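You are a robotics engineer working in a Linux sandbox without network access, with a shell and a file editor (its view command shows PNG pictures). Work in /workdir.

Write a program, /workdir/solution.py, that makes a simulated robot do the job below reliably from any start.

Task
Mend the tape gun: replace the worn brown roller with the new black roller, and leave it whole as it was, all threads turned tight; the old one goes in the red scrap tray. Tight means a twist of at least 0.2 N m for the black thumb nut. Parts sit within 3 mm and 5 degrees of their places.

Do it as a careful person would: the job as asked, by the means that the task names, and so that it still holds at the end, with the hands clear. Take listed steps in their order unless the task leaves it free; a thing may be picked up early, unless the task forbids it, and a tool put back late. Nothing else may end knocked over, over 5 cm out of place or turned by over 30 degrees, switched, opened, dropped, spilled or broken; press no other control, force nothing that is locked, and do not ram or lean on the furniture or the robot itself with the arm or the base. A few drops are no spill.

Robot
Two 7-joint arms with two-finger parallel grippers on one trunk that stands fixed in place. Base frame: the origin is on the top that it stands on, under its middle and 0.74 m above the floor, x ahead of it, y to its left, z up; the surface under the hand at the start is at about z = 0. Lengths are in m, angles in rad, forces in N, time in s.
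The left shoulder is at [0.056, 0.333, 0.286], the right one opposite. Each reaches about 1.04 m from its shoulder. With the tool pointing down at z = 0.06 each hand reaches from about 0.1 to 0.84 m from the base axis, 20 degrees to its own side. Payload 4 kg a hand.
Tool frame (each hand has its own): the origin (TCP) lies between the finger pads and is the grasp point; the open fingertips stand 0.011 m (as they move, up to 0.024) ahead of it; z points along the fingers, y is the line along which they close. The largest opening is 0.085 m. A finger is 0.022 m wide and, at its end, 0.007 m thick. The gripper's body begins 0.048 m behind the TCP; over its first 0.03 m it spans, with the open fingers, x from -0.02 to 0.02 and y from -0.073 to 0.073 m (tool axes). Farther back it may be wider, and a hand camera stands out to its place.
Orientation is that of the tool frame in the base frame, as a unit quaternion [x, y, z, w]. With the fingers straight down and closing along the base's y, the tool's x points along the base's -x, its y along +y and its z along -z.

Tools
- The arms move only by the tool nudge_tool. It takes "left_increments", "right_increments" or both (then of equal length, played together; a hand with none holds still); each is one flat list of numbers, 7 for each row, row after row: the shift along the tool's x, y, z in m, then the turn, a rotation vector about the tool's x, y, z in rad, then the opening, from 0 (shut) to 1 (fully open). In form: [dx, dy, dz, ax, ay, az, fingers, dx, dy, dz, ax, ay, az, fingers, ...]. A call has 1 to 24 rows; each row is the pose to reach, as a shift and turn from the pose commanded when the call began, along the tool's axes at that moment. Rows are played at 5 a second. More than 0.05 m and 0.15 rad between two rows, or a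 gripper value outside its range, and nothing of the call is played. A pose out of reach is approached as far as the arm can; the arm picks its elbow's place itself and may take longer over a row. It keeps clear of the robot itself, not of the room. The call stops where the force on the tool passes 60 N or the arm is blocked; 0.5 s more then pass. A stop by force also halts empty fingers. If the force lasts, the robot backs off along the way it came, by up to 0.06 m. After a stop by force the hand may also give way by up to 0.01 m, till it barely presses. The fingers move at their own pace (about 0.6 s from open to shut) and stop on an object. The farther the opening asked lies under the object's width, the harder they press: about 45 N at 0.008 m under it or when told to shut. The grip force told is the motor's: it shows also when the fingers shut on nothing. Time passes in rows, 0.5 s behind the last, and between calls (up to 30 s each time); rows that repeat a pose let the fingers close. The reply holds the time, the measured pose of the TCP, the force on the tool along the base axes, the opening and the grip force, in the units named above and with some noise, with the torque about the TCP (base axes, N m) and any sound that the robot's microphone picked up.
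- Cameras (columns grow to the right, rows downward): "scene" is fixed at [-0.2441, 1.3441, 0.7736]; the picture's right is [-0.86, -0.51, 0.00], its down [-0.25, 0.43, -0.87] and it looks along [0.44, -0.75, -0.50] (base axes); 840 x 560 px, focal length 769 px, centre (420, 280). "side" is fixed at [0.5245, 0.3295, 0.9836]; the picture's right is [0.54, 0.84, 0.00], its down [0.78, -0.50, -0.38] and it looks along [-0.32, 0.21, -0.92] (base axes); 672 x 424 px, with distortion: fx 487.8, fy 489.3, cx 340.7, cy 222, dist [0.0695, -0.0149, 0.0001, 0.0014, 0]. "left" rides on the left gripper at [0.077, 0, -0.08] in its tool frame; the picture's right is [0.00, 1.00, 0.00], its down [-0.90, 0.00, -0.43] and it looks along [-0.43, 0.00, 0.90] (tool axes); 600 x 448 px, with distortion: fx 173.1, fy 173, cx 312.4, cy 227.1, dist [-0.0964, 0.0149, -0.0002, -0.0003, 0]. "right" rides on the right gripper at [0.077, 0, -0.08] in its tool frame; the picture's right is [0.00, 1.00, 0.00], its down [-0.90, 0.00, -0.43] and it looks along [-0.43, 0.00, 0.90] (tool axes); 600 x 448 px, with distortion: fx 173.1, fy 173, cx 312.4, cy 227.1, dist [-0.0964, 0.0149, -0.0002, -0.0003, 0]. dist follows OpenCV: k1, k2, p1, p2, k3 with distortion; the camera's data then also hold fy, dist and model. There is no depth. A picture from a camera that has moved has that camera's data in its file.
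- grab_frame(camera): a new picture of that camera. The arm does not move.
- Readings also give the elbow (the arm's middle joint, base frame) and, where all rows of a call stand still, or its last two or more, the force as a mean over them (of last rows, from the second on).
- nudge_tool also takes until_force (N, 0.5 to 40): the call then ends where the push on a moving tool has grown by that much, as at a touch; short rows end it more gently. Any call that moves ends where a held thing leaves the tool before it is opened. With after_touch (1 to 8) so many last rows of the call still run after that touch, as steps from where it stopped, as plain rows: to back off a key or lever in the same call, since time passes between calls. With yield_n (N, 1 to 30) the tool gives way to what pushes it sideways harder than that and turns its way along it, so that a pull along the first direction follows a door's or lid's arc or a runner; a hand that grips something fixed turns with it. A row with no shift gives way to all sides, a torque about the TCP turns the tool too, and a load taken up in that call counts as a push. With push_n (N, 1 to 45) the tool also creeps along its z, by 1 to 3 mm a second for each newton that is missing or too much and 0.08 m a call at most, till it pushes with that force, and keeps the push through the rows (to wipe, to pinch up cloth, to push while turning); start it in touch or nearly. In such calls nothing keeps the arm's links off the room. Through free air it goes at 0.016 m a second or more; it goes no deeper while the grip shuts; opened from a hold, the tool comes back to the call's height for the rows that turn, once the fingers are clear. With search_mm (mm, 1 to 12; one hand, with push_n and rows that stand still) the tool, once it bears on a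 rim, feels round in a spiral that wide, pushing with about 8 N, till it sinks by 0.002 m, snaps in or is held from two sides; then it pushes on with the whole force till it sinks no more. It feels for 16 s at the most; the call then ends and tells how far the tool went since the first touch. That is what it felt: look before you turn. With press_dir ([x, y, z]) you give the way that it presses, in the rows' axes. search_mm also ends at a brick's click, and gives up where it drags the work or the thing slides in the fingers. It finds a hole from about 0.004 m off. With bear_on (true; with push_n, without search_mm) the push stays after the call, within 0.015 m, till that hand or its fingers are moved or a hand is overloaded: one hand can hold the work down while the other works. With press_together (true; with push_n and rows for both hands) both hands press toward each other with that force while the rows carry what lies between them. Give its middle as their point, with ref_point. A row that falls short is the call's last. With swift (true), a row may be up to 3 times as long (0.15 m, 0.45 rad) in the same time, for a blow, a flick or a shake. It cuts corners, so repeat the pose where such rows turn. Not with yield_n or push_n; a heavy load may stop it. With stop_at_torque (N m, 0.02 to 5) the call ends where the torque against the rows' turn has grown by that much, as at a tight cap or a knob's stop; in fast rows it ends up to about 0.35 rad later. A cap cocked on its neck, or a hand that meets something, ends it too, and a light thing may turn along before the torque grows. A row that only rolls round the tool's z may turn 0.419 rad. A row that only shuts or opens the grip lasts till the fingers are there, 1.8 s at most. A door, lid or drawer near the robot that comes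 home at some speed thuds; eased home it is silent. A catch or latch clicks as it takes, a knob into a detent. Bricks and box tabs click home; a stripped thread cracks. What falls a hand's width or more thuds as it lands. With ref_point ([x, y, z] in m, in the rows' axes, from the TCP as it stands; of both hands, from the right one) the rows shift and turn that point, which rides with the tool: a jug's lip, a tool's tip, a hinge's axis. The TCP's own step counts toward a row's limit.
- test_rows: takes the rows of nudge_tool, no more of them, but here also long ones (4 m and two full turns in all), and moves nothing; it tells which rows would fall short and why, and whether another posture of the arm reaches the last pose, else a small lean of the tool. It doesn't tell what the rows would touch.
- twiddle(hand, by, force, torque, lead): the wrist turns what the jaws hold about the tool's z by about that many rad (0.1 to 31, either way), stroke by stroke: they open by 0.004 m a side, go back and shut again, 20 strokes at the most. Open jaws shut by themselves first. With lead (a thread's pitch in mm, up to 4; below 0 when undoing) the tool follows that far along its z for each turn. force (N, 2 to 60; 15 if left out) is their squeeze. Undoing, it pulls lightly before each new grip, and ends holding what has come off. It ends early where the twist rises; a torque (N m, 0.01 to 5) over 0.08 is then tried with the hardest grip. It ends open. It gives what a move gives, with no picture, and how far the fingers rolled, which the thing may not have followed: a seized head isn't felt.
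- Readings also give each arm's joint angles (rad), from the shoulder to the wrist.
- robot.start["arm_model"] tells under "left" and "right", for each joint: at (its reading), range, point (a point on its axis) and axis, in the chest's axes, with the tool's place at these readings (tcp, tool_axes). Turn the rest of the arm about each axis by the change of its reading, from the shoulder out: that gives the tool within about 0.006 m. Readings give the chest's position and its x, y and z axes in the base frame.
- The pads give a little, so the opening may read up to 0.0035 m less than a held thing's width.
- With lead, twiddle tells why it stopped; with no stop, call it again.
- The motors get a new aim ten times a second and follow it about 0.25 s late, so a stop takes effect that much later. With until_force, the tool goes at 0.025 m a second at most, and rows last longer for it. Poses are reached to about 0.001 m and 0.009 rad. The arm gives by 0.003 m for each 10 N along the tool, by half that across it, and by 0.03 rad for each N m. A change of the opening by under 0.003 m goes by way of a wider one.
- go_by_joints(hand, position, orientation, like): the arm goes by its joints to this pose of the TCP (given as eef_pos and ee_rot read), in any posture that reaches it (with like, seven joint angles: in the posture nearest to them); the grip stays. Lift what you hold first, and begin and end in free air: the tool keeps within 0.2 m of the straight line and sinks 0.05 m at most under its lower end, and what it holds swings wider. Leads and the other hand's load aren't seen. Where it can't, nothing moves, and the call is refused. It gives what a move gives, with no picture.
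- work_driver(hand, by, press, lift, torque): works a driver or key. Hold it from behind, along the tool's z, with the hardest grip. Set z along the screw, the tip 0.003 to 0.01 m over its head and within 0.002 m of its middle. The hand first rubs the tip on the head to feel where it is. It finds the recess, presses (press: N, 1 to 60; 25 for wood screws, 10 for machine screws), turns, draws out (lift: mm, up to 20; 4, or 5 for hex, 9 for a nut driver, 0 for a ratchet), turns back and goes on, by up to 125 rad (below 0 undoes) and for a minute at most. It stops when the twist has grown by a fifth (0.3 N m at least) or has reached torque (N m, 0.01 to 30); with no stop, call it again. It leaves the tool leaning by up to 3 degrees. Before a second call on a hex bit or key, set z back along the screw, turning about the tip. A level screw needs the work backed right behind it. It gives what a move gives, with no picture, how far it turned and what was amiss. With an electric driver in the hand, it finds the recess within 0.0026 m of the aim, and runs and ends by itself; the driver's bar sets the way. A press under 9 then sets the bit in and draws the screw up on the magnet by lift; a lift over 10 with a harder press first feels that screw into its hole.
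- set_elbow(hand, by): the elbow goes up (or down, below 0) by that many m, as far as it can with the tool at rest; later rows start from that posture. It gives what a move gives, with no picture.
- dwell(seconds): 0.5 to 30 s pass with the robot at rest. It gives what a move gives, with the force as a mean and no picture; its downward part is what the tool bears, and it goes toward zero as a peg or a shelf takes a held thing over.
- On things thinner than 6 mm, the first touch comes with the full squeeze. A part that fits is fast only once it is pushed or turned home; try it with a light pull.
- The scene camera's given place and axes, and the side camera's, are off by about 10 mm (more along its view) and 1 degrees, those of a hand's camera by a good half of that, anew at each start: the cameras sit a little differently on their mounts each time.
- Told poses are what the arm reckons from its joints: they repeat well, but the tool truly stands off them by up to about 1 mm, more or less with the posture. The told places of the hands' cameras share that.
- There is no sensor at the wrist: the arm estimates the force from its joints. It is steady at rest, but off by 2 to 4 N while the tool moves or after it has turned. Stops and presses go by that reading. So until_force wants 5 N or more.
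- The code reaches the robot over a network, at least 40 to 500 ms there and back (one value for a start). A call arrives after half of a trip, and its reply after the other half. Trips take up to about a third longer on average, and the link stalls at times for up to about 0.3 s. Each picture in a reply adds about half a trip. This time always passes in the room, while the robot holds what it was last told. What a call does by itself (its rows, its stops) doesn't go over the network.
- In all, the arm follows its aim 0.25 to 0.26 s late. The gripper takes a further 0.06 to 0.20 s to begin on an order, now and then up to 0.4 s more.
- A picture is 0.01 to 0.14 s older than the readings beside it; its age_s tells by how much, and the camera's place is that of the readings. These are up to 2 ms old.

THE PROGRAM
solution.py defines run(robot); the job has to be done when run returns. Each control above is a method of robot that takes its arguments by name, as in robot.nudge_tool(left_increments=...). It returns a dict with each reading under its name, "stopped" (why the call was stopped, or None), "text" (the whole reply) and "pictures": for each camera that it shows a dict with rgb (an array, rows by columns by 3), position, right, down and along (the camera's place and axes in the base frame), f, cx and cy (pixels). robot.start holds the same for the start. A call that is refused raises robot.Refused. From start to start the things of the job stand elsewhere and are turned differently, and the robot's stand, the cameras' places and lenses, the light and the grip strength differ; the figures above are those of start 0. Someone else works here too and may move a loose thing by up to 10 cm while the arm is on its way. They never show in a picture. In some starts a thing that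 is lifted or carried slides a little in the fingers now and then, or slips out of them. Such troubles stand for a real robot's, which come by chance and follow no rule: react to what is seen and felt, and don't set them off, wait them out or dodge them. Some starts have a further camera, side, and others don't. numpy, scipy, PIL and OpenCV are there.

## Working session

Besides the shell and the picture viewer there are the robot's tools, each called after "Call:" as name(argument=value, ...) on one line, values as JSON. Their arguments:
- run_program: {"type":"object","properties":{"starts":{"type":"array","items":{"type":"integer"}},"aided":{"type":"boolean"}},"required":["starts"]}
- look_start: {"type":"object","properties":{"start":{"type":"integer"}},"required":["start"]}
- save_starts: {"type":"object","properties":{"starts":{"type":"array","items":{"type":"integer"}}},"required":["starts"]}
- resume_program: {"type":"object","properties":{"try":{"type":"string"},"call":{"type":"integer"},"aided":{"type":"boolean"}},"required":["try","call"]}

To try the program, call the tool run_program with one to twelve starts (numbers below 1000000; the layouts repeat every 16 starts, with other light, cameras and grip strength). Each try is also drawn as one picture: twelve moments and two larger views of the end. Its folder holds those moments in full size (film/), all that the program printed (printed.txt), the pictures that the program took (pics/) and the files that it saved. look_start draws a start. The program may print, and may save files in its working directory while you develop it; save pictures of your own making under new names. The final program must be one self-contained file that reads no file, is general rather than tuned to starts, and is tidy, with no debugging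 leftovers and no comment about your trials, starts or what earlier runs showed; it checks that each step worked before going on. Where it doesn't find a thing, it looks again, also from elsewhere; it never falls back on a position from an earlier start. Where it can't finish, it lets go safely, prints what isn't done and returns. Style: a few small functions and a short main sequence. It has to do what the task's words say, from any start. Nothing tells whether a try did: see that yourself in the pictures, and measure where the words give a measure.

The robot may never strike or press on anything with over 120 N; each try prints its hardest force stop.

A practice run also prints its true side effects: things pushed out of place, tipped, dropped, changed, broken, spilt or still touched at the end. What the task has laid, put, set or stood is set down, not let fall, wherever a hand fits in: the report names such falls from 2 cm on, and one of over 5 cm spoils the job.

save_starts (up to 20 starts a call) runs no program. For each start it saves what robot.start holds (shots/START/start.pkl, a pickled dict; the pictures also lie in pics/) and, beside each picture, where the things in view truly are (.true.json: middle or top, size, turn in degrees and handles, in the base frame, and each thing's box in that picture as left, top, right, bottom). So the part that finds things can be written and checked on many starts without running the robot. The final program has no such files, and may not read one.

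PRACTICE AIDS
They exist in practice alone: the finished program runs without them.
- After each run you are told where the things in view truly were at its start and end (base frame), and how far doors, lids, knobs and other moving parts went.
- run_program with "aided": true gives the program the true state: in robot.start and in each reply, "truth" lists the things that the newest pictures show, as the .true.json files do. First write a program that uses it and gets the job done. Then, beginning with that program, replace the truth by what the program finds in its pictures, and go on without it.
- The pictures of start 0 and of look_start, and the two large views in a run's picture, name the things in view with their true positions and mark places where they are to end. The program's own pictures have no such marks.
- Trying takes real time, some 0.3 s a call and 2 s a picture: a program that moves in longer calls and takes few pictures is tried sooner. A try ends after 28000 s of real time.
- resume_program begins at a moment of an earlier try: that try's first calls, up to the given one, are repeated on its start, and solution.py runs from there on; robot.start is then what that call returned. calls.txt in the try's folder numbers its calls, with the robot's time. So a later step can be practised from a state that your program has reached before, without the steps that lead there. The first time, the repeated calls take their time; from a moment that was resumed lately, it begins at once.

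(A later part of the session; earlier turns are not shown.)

View /workdir/v/all_scene.png

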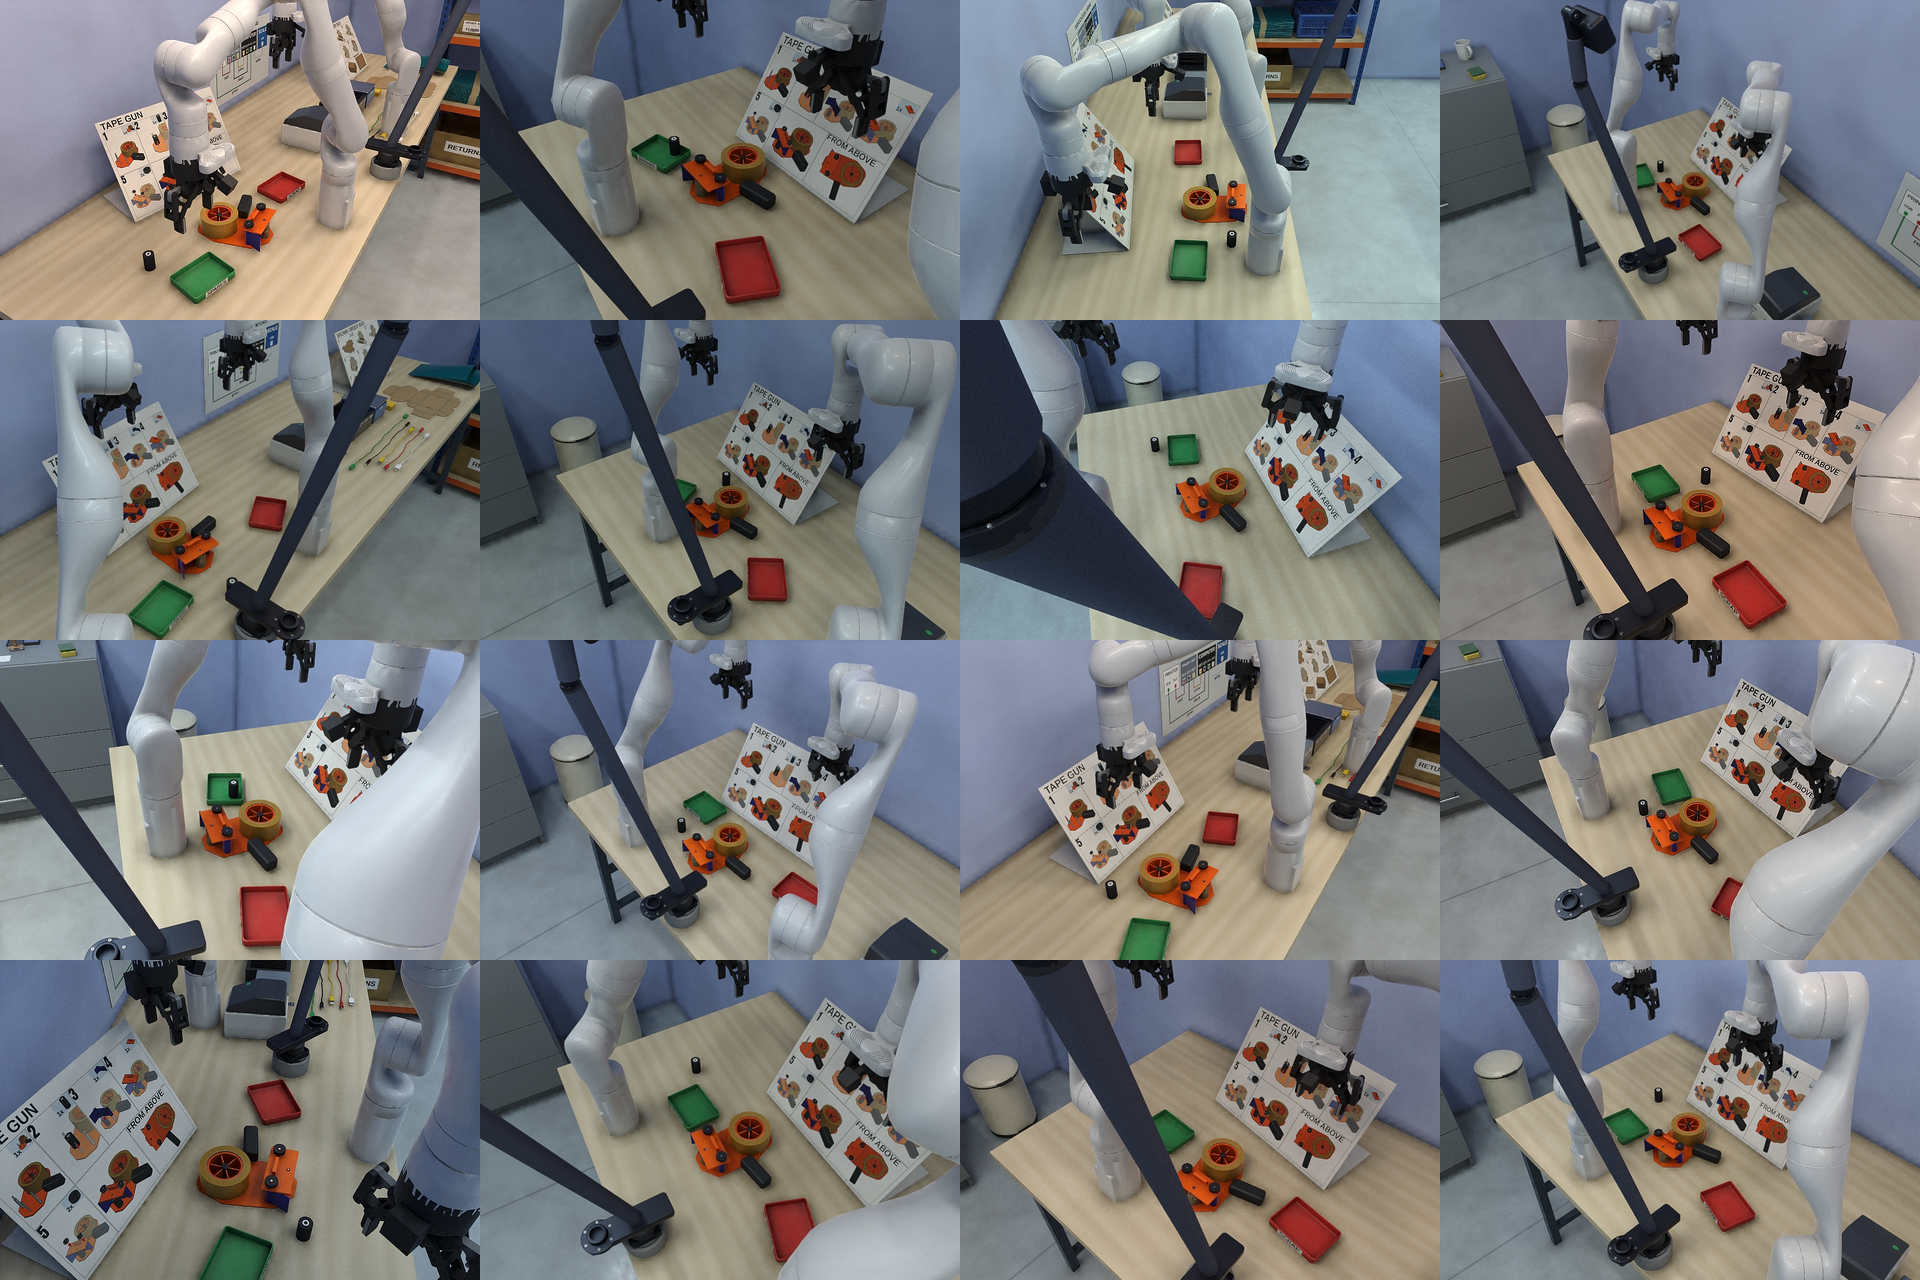

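View /workdir/v/all_left.png

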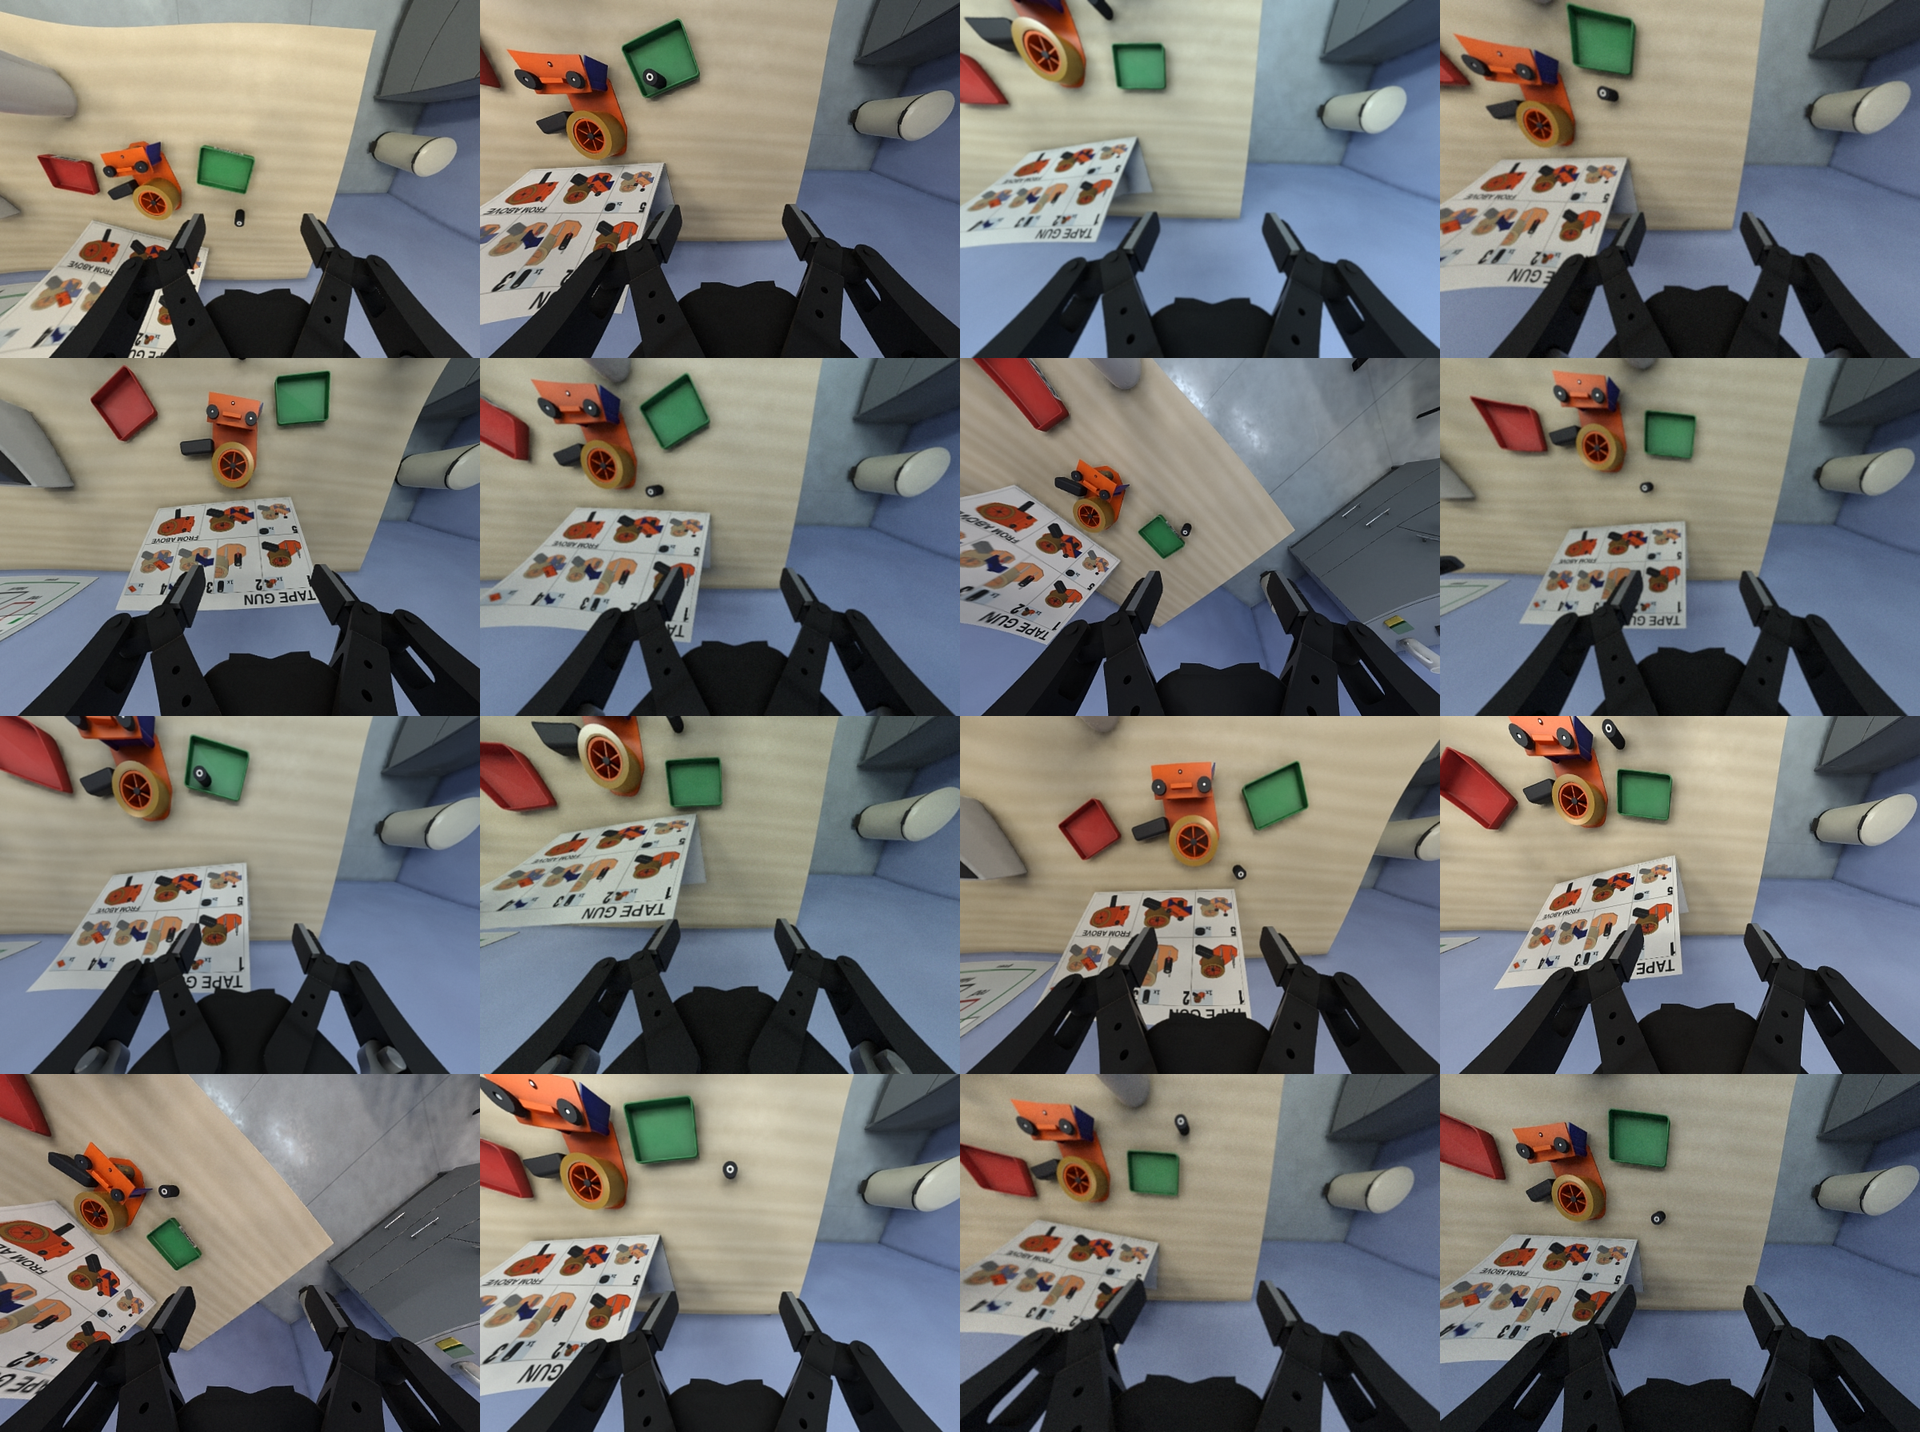

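```bash
cd /workdir; python3 -c "
from PIL import Image
a=Image.open('shots/12/pics/000_scene.png').crop((0,90,600,540)).resize((1600,1200),Image.LANCZOS); a.save('v/a.png')
M=Image.new('RGB',(1600,1200))
for k,(i,b) in enumerate([(1,(330,220,530,370)),(7,(330,280,530,430)),(8,(330,260,530,410)),(0,(320,310,520,460))]):
    M.paste(Image.open(f'shots/{i}/pics/000_scene.png').crop(b).resize((800,600),Image.LANCZOS),((k%2)*800,(k//2)*600))
M.save('v/b.png')
"
```

```text
(no output)
```

View /workdir/v/a.png

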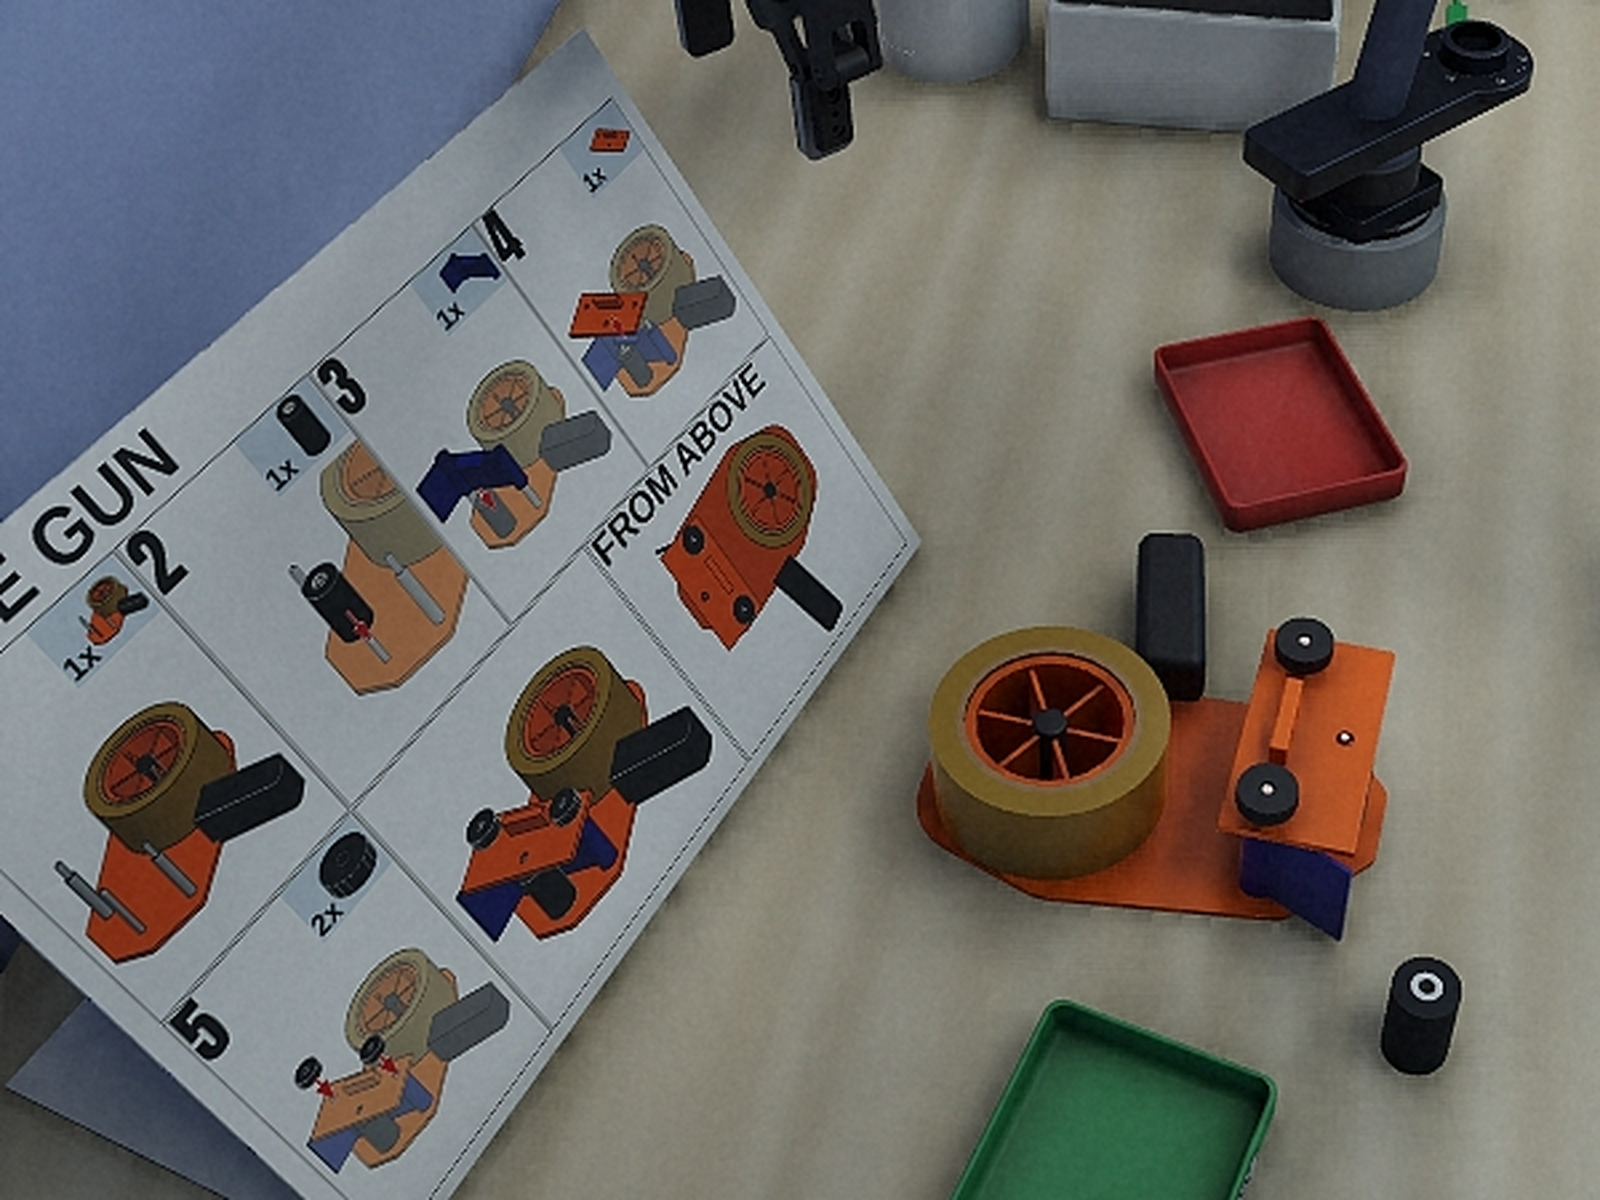

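View /workdir/v/b.png

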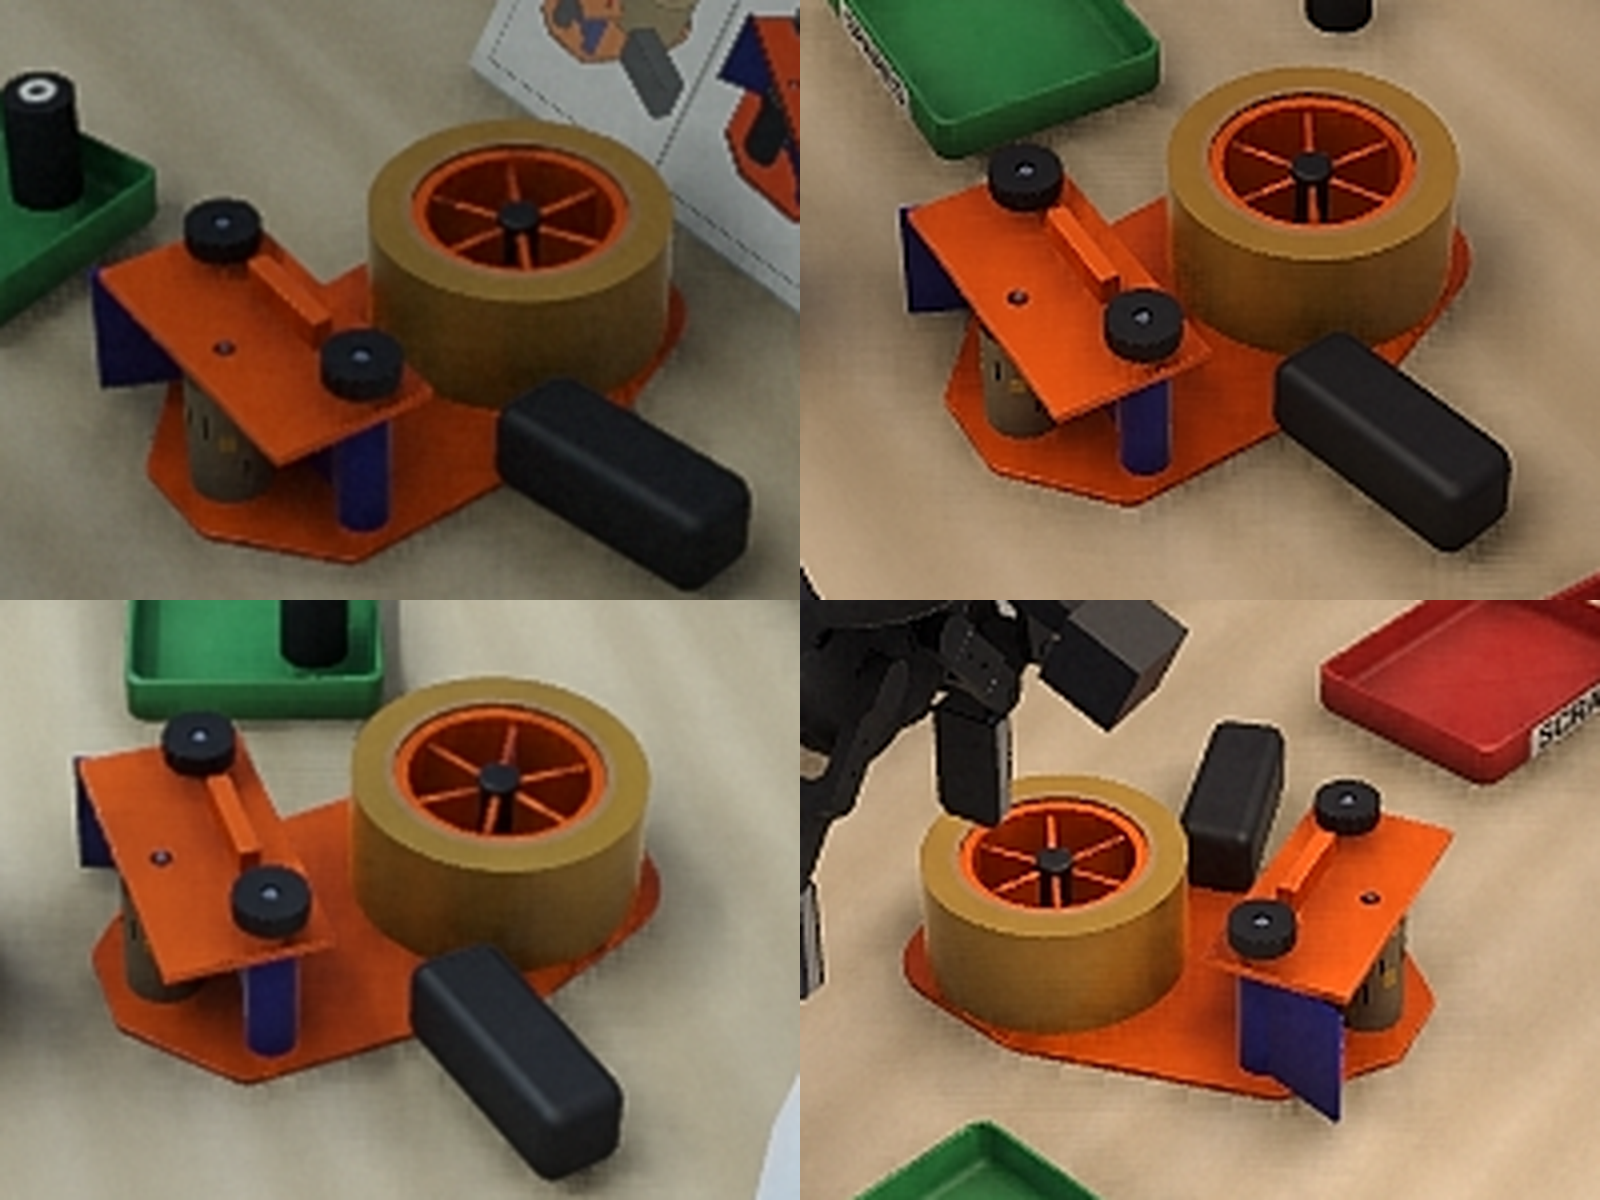

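```bash
cd /workdir; mkdir -p dev; cat > dev/lib0.py <<'EOF'
import numpy as np, pickle, time
from scipy.spatial.transform import Rotation as Rot

def down(yaw=0.0):
    return Rot.from_euler('z', yaw).as_matrix() @ np.diag([-1.0, 1.0, -1.0])

class Arm:
    def __init__(s, robot, side):
        s.robot, s.side = robot, side
        s.r = robot.start
        s.grip = min(1.0, s.width / 0.085) if s.r[side+'_gripper_force'] < 3 else 0.0
    pos = property(lambda s: np.array(s.r[s.side + '_eef_pos']))
    R = property(lambda s: Rot.from_quat(s.r[s.side + '_ee_rot']).as_matrix())
    width = property(lambda s: s.r[s.side + '_width'])
    force = property(lambda s: np.array(s.r[s.side + '_contact_force']))
    def show(s, tag=''):
        r = s.r; h = s.side
        extra=[l for l in r['text'].split('\n') if not l.startswith(('left_','right_','chest','t:'))]
        print(tag, 't', r['t'], h, 'pos', r[h+'_eef_pos'], 'yaw', round(np.degrees(np.arctan2(-s.R[1,0], -s.R[0,0])),1), 'F', r[h+'_contact_force'], 'T', r[h+'_wrist_torque'], 'w', r[h+'_width'], 'g', r[h+'_gripper_force'], 'j7', r[h+'_joint angles'][6], 'stop', r['stopped'], extra)
    def rows(s, rows, **kw):
        s.r = s.robot.nudge_tool(**{s.side + '_increments': [float(v) for row in rows for v in row]}, **kw)
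        return s.r
    def move(s, pos=None, R=None, grip=None, step=0.04, hold=0, **kw):
        if grip is not None: s.grip = grip
        pos = s.pos if pos is None else np.array(pos, float)
        R = s.R if R is None else R
        while True:
            d = s.R.T @ (pos - s.pos); a = Rot.from_matrix(s.R.T @ R).as_rotvec()
            n = max(1, int(np.ceil(max(np.linalg.norm(d) / step, np.linalg.norm(a) / 0.13))))
            rows = [[*(d * k / n), *(a * k / n), s.grip] for k in list(range(1, n + 1)) + [n]*hold][:24]
            s.rows(rows, **kw)
            if n <= 24 or s.r['stopped']: return s.r
    def fingers(s, w):
        s.grip = float(np.clip(w / 0.085, 0, 1))
        return s.rows([[0]*6 + [s.grip]])

def truth(r, name):
    return [t for t in r.get('truth', []) if t['name'] == name and 'centre' in t]
def ptruth(r):
    for t in r.get('truth', []):
        if 'centre' in t and 'tray' not in t['name'] and 'leaf' not in t['name'] and 'printer' not in t['name']: print('    ', t['name'], t['centre'], t['yaw'], t['tilt'])
EOF
cat > dev/e1.py <<'EOF'
def run(robot):
    L = Arm(robot, 'left')
    print(robot.start['truth'])
    print([m for m in dir(robot) if not m.startswith('_')])
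    g = np.array([0.279, 0.299, 0])
    L.move(g + [0, 0, 0.2], down(0)); L.show('over'); print(L.r.keys(), L.r['pictures'].keys()); print(L.r['text'])
    r = robot.grab_frame(camera='left'); print(r.keys()); print(r['text'])
    L.move(g + [0, 0, 0.11], down(0)); L.show('over')
    r = robot.grab_frame(camera='left')
    L.move(g + [0, 0.042, 0.11], down(0), grip=0.5); L.show('over')
    r = robot.grab_frame(camera='left')
    L.move(g + [0, 0.042, 0.083], down(0), step=0.01, until_force=6); L.show('at')
    r = robot.grab_frame(camera='left')
    r = robot.grab_frame(camera='scene')
    L.r = robot.twiddle(hand='left', by=-6.0, lead=-1.0, torque=0.6); L.show('tw')
    r = robot.grab_frame(camera='left'); print(r.get('truth'))
    L.r = robot.twiddle(hand='left', by=-31.0, lead=-1.0); L.show('tw')
    r = robot.grab_frame(camera='left'); print(r.get('truth'))
EOF
cat dev/lib0.py dev/e1.py > solution.py
```

```text
(no output)
```

Call:
run_program(starts=[1], aided=true)

```text
start 1: the program ran to its end; ended at 15 s after 13 calls; force stops 1, the hardest at 60 N; side effects: none; picture: runs/002_start1/film.png
truly, at the start (base frame, m): orange tape gun middle [0.335, 0.27, 0.036], turned 0.0 degrees; new black roller middle [0.278, 0.474, 0.027], turned -134.0 degrees; blue guard middle [0.263, 0.305, 0.029], turned 0.0 degrees; orange side cover middle [0.268, 0.299, 0.063], turned 0.0 degrees; black thumb nut middle [0.279, 0.341, 0.065], turned 0.0 degrees; black thumb nut middle [0.279, 0.257, 0.065], turned 0.0 degrees; worn brown roller middle [0.253, 0.297, 0.027], turned 0.0 degrees; red scrap tray top [0.211, 0.065, 0.004], turned -113.0 degrees; red scrap tray middle [0.211, 0.065, 0.011], turned -113.0 degrees; tape gun leaflet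 middle [0.561, 0.247, 0.133], turned -88.0 degrees; green spares tray middle [0.242, 0.485, 0.011], turned -72.0 degrees; thermal printer middle [0.31, -0.275, 0.068], turned -90.0 degrees
truly, at the end (base frame, m): orange tape gun middle [0.335, 0.27, 0.036], turned 0.0 degrees; new black roller middle [0.278, 0.474, 0.027], turned -134.0 degrees; blue guard middle [0.263, 0.306, 0.029], turned 0.0 degrees; orange side cover middle [0.268, 0.299, 0.063], turned 0.0 degrees; black thumb nut middle [0.279, 0.341, 0.065], turned 0.0 degrees; black thumb nut middle [0.279, 0.257, 0.065], turned 0.0 degrees; worn brown roller middle [0.253, 0.297, 0.027], turned 0.0 degrees; red scrap tray top [0.211, 0.065, 0.004], turned -113.0 degrees; green spares tray middle [0.242, 0.485, 0.011], turned -72.0 degrees; tape gun leaflet middle [0.561, 0.247, 0.133], turned -88.0 degrees; red scrap tray middle [0.211, 0.065, 0.011], turned -113.0 degrees; thermal printer middle [0.31, -0.275, 0.068], turned -90.0 degrees
1], 'size': [0.13, 0.1, 0.022], 'yaw': -72.0, 'tilt': 0, 'foot_top_z': [0.0, 0.022]}, {'name': 'tape gun leaflet', 'centre': [0.561, 0.247, 0.133], 'size': [0.42, 0.193, 0.265], 'yaw': -88.0, 'tilt': 0, 'foot_top_z': [0.0, 0.265]}, {'name': 'red scrap tray', 'centre': [0.211, 0.065, 0.011], 'size': [0.13, 0.1, 0.022], 'yaw': -113.0, 'tilt': 0, 'foot_top_z': [0.0, 0.022]}, {'name': 'thermal printer', 'centre': [0.31, -0.275, 0.068], 'size': [0.125, 0.18, 0.136], 'yaw': -90.0, 'tilt': 0, 'foot_top_z': [0.0, 0.136]}]
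tw t 14.8 left pos [0.2798, 0.3408, 0.0968] yaw -0.1 F [0.3, -0.6, -0.8] T [-0.04, 0.06, -0.04] w 0.0 g 28.6 j7 -2.229 stop the jaws are shut, and hold nothing ['stops so far: 1, the hardest at 60 N', 'fingers rolled: 0.0', 'strokes: 0', 'stopped: the jaws are shut, and hold nothing']
[{'name': 'orange tape gun', 'centre': [0.335, 0.27, 0.036], 'size': [0.208, 0.205, 0.071], 'yaw': 0.0, 'tilt': 0, 'foot_top_z': [0.0, 0.071]}, {'name': 'new black roller', 'centre': [0.278, 0.474, 0.027], 'size': [0.028, 0.028, 0.046], 'yaw': -134.0, 'tilt': 0, 'foot_top_z': [0.004, 0.05]}, {'name': 'blue guard', 'centre': [0.263, 0.306, 0.029], 'size': [0.05, 0.115, 0.051], 'yaw': 0.0, 'tilt': 0, 'foot_top_z': [0.004, 0.055]}, {'name': 'orange side cover', 'centre': [0.268, 0.299, 0.063], 'size': [0.058, 0.112, 0.016], 'yaw': 0.0, 'tilt': 0, 'foot_top_z': [0.055, 0.071]}, {'name': 'black thumb nut', 'centre': [0.279, 0.341, 0.065], 'size': [0.026, 0.026, 0.013], 'yaw': 0.0, 'tilt': 0, 'foot_top_z': [0.059, 0.072]}, {'name': 'black thumb nut', 'centre': [0.279, 0.257, 0.065], 'size': [0.026, 0.026, 0.013], 'yaw': 0.0, 'tilt': 0, 'foot_top_z': [0.059, 0.072]}, {'name': 'worn brown roller', 'centre': [0.253, 0.297, 0.027], 'size': [0.028, 0.028, 0.046], 'yaw': 0.0, 'tilt': 0, 'foot_top_z': [0.004, 0.05]}, {'name': 'red scrap tray', 'top': [0.211, 0.065, 0.004], 'size': [0.12, 0.09], 'yaw': -113.0}, {'name': 'green spares tray', 'centre': [0.242, 0.485, 0.011], 'size': [0.13, 0.1, 0.022], 'yaw': -72.0, 'tilt': 0, 'foot_top_z': [0.0, 0.022]}, {'name': 'tape gun leaflet', 'centre': [0.561, 0.247, 0.133], 'size': [0.42, 0.193, 0.265], 'yaw': -88.0, 'tilt': 0, 'foot_top_z': [0.0, 0.265]}, {'name': 'red scrap tray', 'centre': [0.211, 0.065, 0.011], 'size': [0.13, 0.1, 0.022], 'yaw': -113.0, 'tilt':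 0, 'foot_top_z': [0.0, 0.022]}, {'name': 'thermal printer', 'centre': [0.31, -0.275, 0.068], 'size': [0.125, 0.18, 0.136], 'yaw': -90.0, 'tilt': 0, 'foot_top_z': [0.0, 0.136]}]
```

```bash
cd /workdir; ls runs/002_start1 runs/002_start1/*/; cut -c1-420 runs/002_start1/printed.txt; cut -c1-200 runs/002_start1/calls.txt
```

```text
runs/002_start1:
calls.txt
film
film.png
pics
printed.txt
solution.py

runs/002_start1/film/:
00_0s.png
01_0s.png
02_7s.png
03_7s.png
04_7s.png
05_7s.png
06_11s.png
07_11s.png
08_11s.png
09_11s.png
10_15s.png
11_15s.png

runs/002_start1/pics/:
000_left.json
000_left.png
000_right.json
000_right.png
000_scene.json
000_scene.png
000_side.json
000_side.png
002_left.json
002_left.png
005_left.json
005_left.png
007_left.json
007_left.png
009_left.json
009_left.png
010_scene.json
010_scene.png
012_left.json
012_left.png
014_left.json
014_left.png
[{'name': 'orange tape gun', 'centre': [0.335, 0.27, 0.036], 'size': [0.208, 0.205, 0.071], 'yaw': 0.0, 'tilt': 0, 'foot_top_z': [0.0, 0.071]}, {'name': 'new black roller', 'centre': [0.278, 0.474, 0.027], 'size': [0.028, 0.028, 0.046], 'yaw': -134.0, 'tilt': 0, 'foot_top_z': [0.004, 0.05]}, {'name': 'blue guard', 'centre': [0.263, 0.305, 0.029], 'size': [0.05, 0.115, 0.051], 'yaw': 0.0, 'tilt': 0, 'foot_top_z': [0.0
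['Refused', 'start']
over t 4.7 left pos [0.2786, 0.3, 0.1994] yaw -0.0 F [2.8, -0.6, 0.1] T [-0.08, 0.58, 0.07] w 0.0851 g 0.0 j7 -3.051 stop None ["left joints allow a turn about the tool's z of: [6.283, -1.222]"]
dict_keys(['stopped', 'text', 't', 'left_eef_pos', 'left_ee_rot', 'left_contact_force', 'left_wrist_torque', 'left_width', 'left_gripper_force', 'left_joint angles', 'left_elbow', 'right_eef_pos', 'right_ee_rot', 'right_contact_force', 'right_wrist_torque', 'right_width', 'right_gripper_force', 'right_joint angles', 'right_elbow', "left joints allow a turn about the tool's z of", 'chest position', 'chest axes', 'trut
t: 4.7
left_eef_pos: [0.2786, 0.3, 0.1994]
left_ee_rot: [0.0, 1.0, 0.001, 0.0]
left_contact_force: [2.8, -0.6, 0.1]
left_wrist_torque: [-0.08, 0.58, 0.07]
left_width: 0.0851
left_gripper_force: 0.0
left_joint angles: [-1.206, -0.115, -1.199, 2.281, -0.133, 0.908, -3.051]
left_elbow: [0.032, 0.2831, 0.7032]
right_eef_pos: [0.3725, 0.0514, 0.2912]
right_ee_rot: [0.0, 1.0, 0.0, 0.0]
right_contact_force: [0.2, -0.4, -0.5]
right_wrist_torque: [0.0, 0.04, 0.17]
right_width: 0.0851
right_gripper_force: 0.1
right_joint angles: [0.883, 0.456, 0.002, 1.318, 0.0, 1.368, 2.26]
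right_elbow: [0.182, -0.1902, 0.6638]
left joints allow a turn about the tool's z of: [6.283, -1.222]
chest position: [0.0001, -0.0, 0.2855]
chest axes: [[1.0, 0.0, 0.0], [0.0, 1.0, 0.0], [0.0, 0.0, 1.0]]
dict_keys(['stopped', 'text', 'taken', 'truth', 'pictures'])
taken
over t 7.0 left pos [0.2793, 0.2985, 0.1106] yaw 0.0 F [3.1, -0.2, -1.8] T [0.01, 0.38, -0.03] w 0.0851 g 0.1 j7 -2.517 stop None ["left joints allow a turn about the tool's z of: [6.109, -1.222]"]
over t 8.4 left pos [0.2789, 0.3407, 0.1098] yaw -0.1 F [1.3, 0.1, 0.7] T [0.07, 0.21, 0.06] w 0.0422 g 0.0 j7 -2.325 stop None ["left joints allow a turn about the tool's z of: [5.934, -1.396]"]
at t 10.4 left pos [0.2797, 0.3404, 0.0929] yaw -0.1 F [1.1, 0.2, -0.3] T [-0.16, 0.09, -0.04] w 0.0429 g 0.5 j7 -2.204 stop stopped in row 3 (left hand): the force on the tool changed by as much as was asked; the commanded pose now lies on the row's line, as far along as the tool got ["left joints allow a turn about the tool's z of: [5.76, -1.396]", "stopped in row 3 (left hand): the force on the tool changed by as 
tw t 12.3 left pos [0.2799, 0.3408, 0.0966] yaw -0.1 F [2.0, 0.1, 0.4] T [-0.13, 0.28, -0.05] w 0.0 g 28.7 j7 -2.229 stop the force on the tool passed its limit at 60 N (the readings are from after the stop); the commanded pose is now the measured one ['stops so far: 1, the hardest at 60 N', 'stopped: the force on the tool passed its limit at 60 N (the readings are from after the stop); the commanded pose is now the 
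[{'name': 'orange tape gun', 'centre': [0.335, 0.27, 0.036], 'size': [0.208, 0.205, 0.071], 'yaw': 0.0, 'tilt': 0, 'foot_top_z': [0.0, 0.071]}, {'name': 'new black roller', 'centre': [0.278, 0.474, 0.027], 'size': [0.028, 0.028, 0.046], 'yaw': -134.0, 'tilt': 0, 'foot_top_z': [0.004, 0.05]}, {'name': 'blue guard', 'centre': [0.263, 0.306, 0.029], 'size': [0.05, 0.115, 0.051], 'yaw': 0.0, 'tilt': 0, 'foot_top_z': [0.0
tw t 14.8 left pos [0.2798, 0.3408, 0.0968] yaw -0.1 F [0.3, -0.6, -0.8] T [-0.04, 0.06, -0.04] w 0.0 g 28.6 j7 -2.229 stop the jaws are shut, and hold nothing ['stops so far: 1, the hardest at 60 N', 'fingers rolled: 0.0', 'strokes: 0', 'stopped: the jaws are shut, and hold nothing']
[{'name': 'orange tape gun', 'centre': [0.335, 0.27, 0.036], 'size': [0.208, 0.205, 0.071], 'yaw': 0.0, 'tilt': 0, 'foot_top_z': [0.0, 0.071]}, {'name': 'new black roller', 'centre': [0.278, 0.474, 0.027], 'size': [0.028, 0.028, 0.046], 'yaw': -134.0, 'tilt': 0, 'foot_top_z': [0.004, 0.05]}, {'name': 'blue guard', 'centre': [0.263, 0.306, 0.029], 'size': [0.05, 0.115, 0.051], 'yaw': 0.0, 'tilt': 0, 'foot_top_z': [0.0
1 4.7 s nudge_tool
2 5.0 s grab_frame
3 7.0 s nudge_tool
4 7.2 s grab_frame
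5 8.4 s nudge_tool
6 8.6 s grab_frame
7 10.4 s nudge_tool
8 10.6 s grab_frame
9 10.9 s grab_frame
10 12.3 s twiddle
11 12.5 s grab_frame
12 14.8 s twiddle
13 15.1 s grab_frame
```

View /workdir/runs/002_start1/film.png

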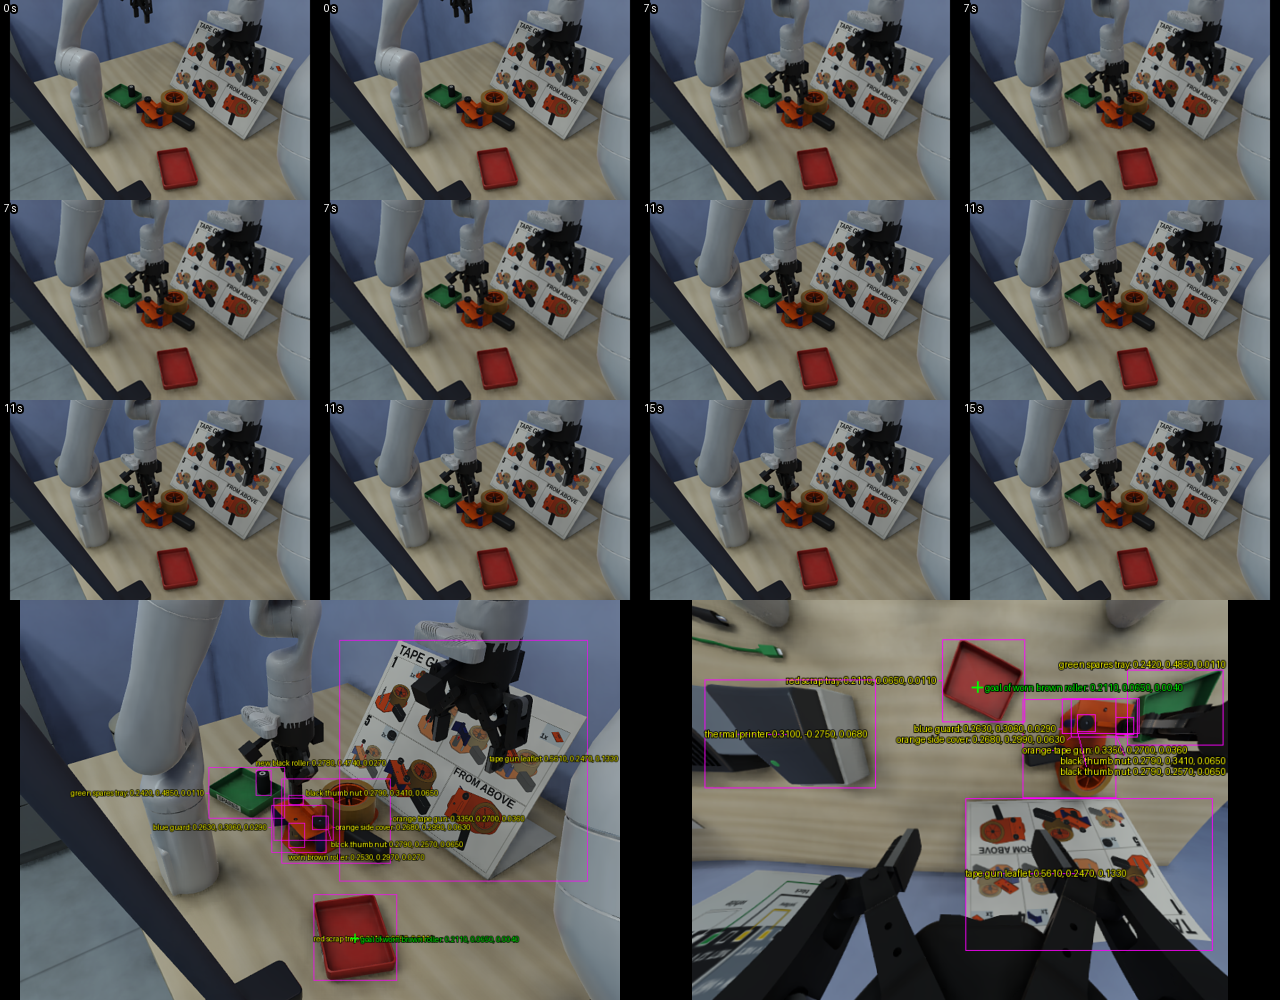

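```bash
cd /workdir; cat > dev/mont.py <<'EOF'
import sys
from PIL import Image, ImageDraw
# usage: mont.py out cols scale crop(l,t,r,b or -) files...
out, cols, sc, crop = sys.argv[1], int(sys.argv[2]), float(sys.argv[3]), sys.argv[4]
ims=[]
for f in sys.argv[5:]:
    im=Image.open(f).convert('RGB')
    if crop!='-': im=im.crop(tuple(int(v) for v in crop.split(',')))
    im=im.resize((int(im.width*sc),int(im.height*sc)),Image.LANCZOS)
    ImageDraw.Draw(im).text((2,2),'/'.join(f.split('/')[-3::2]),fill=(255,255,0))
    ims.append(im)
w=max(i.width for i in ims); h=max(i.height for i in ims)
M=Image.new('RGB',(w*cols,h*((len(ims)+cols-1)//cols)))
for k,i in enumerate(ims): M.paste(i,((k%cols)*w,(k//cols)*h))
M.save(out)
EOF
python3 dev/mont.py v/a.png 2 2.2 140,100,480,360 runs/002_start1/pics/00[257]_left.png runs/002_start1/pics/014_left.png
```

```text
(no output)
```

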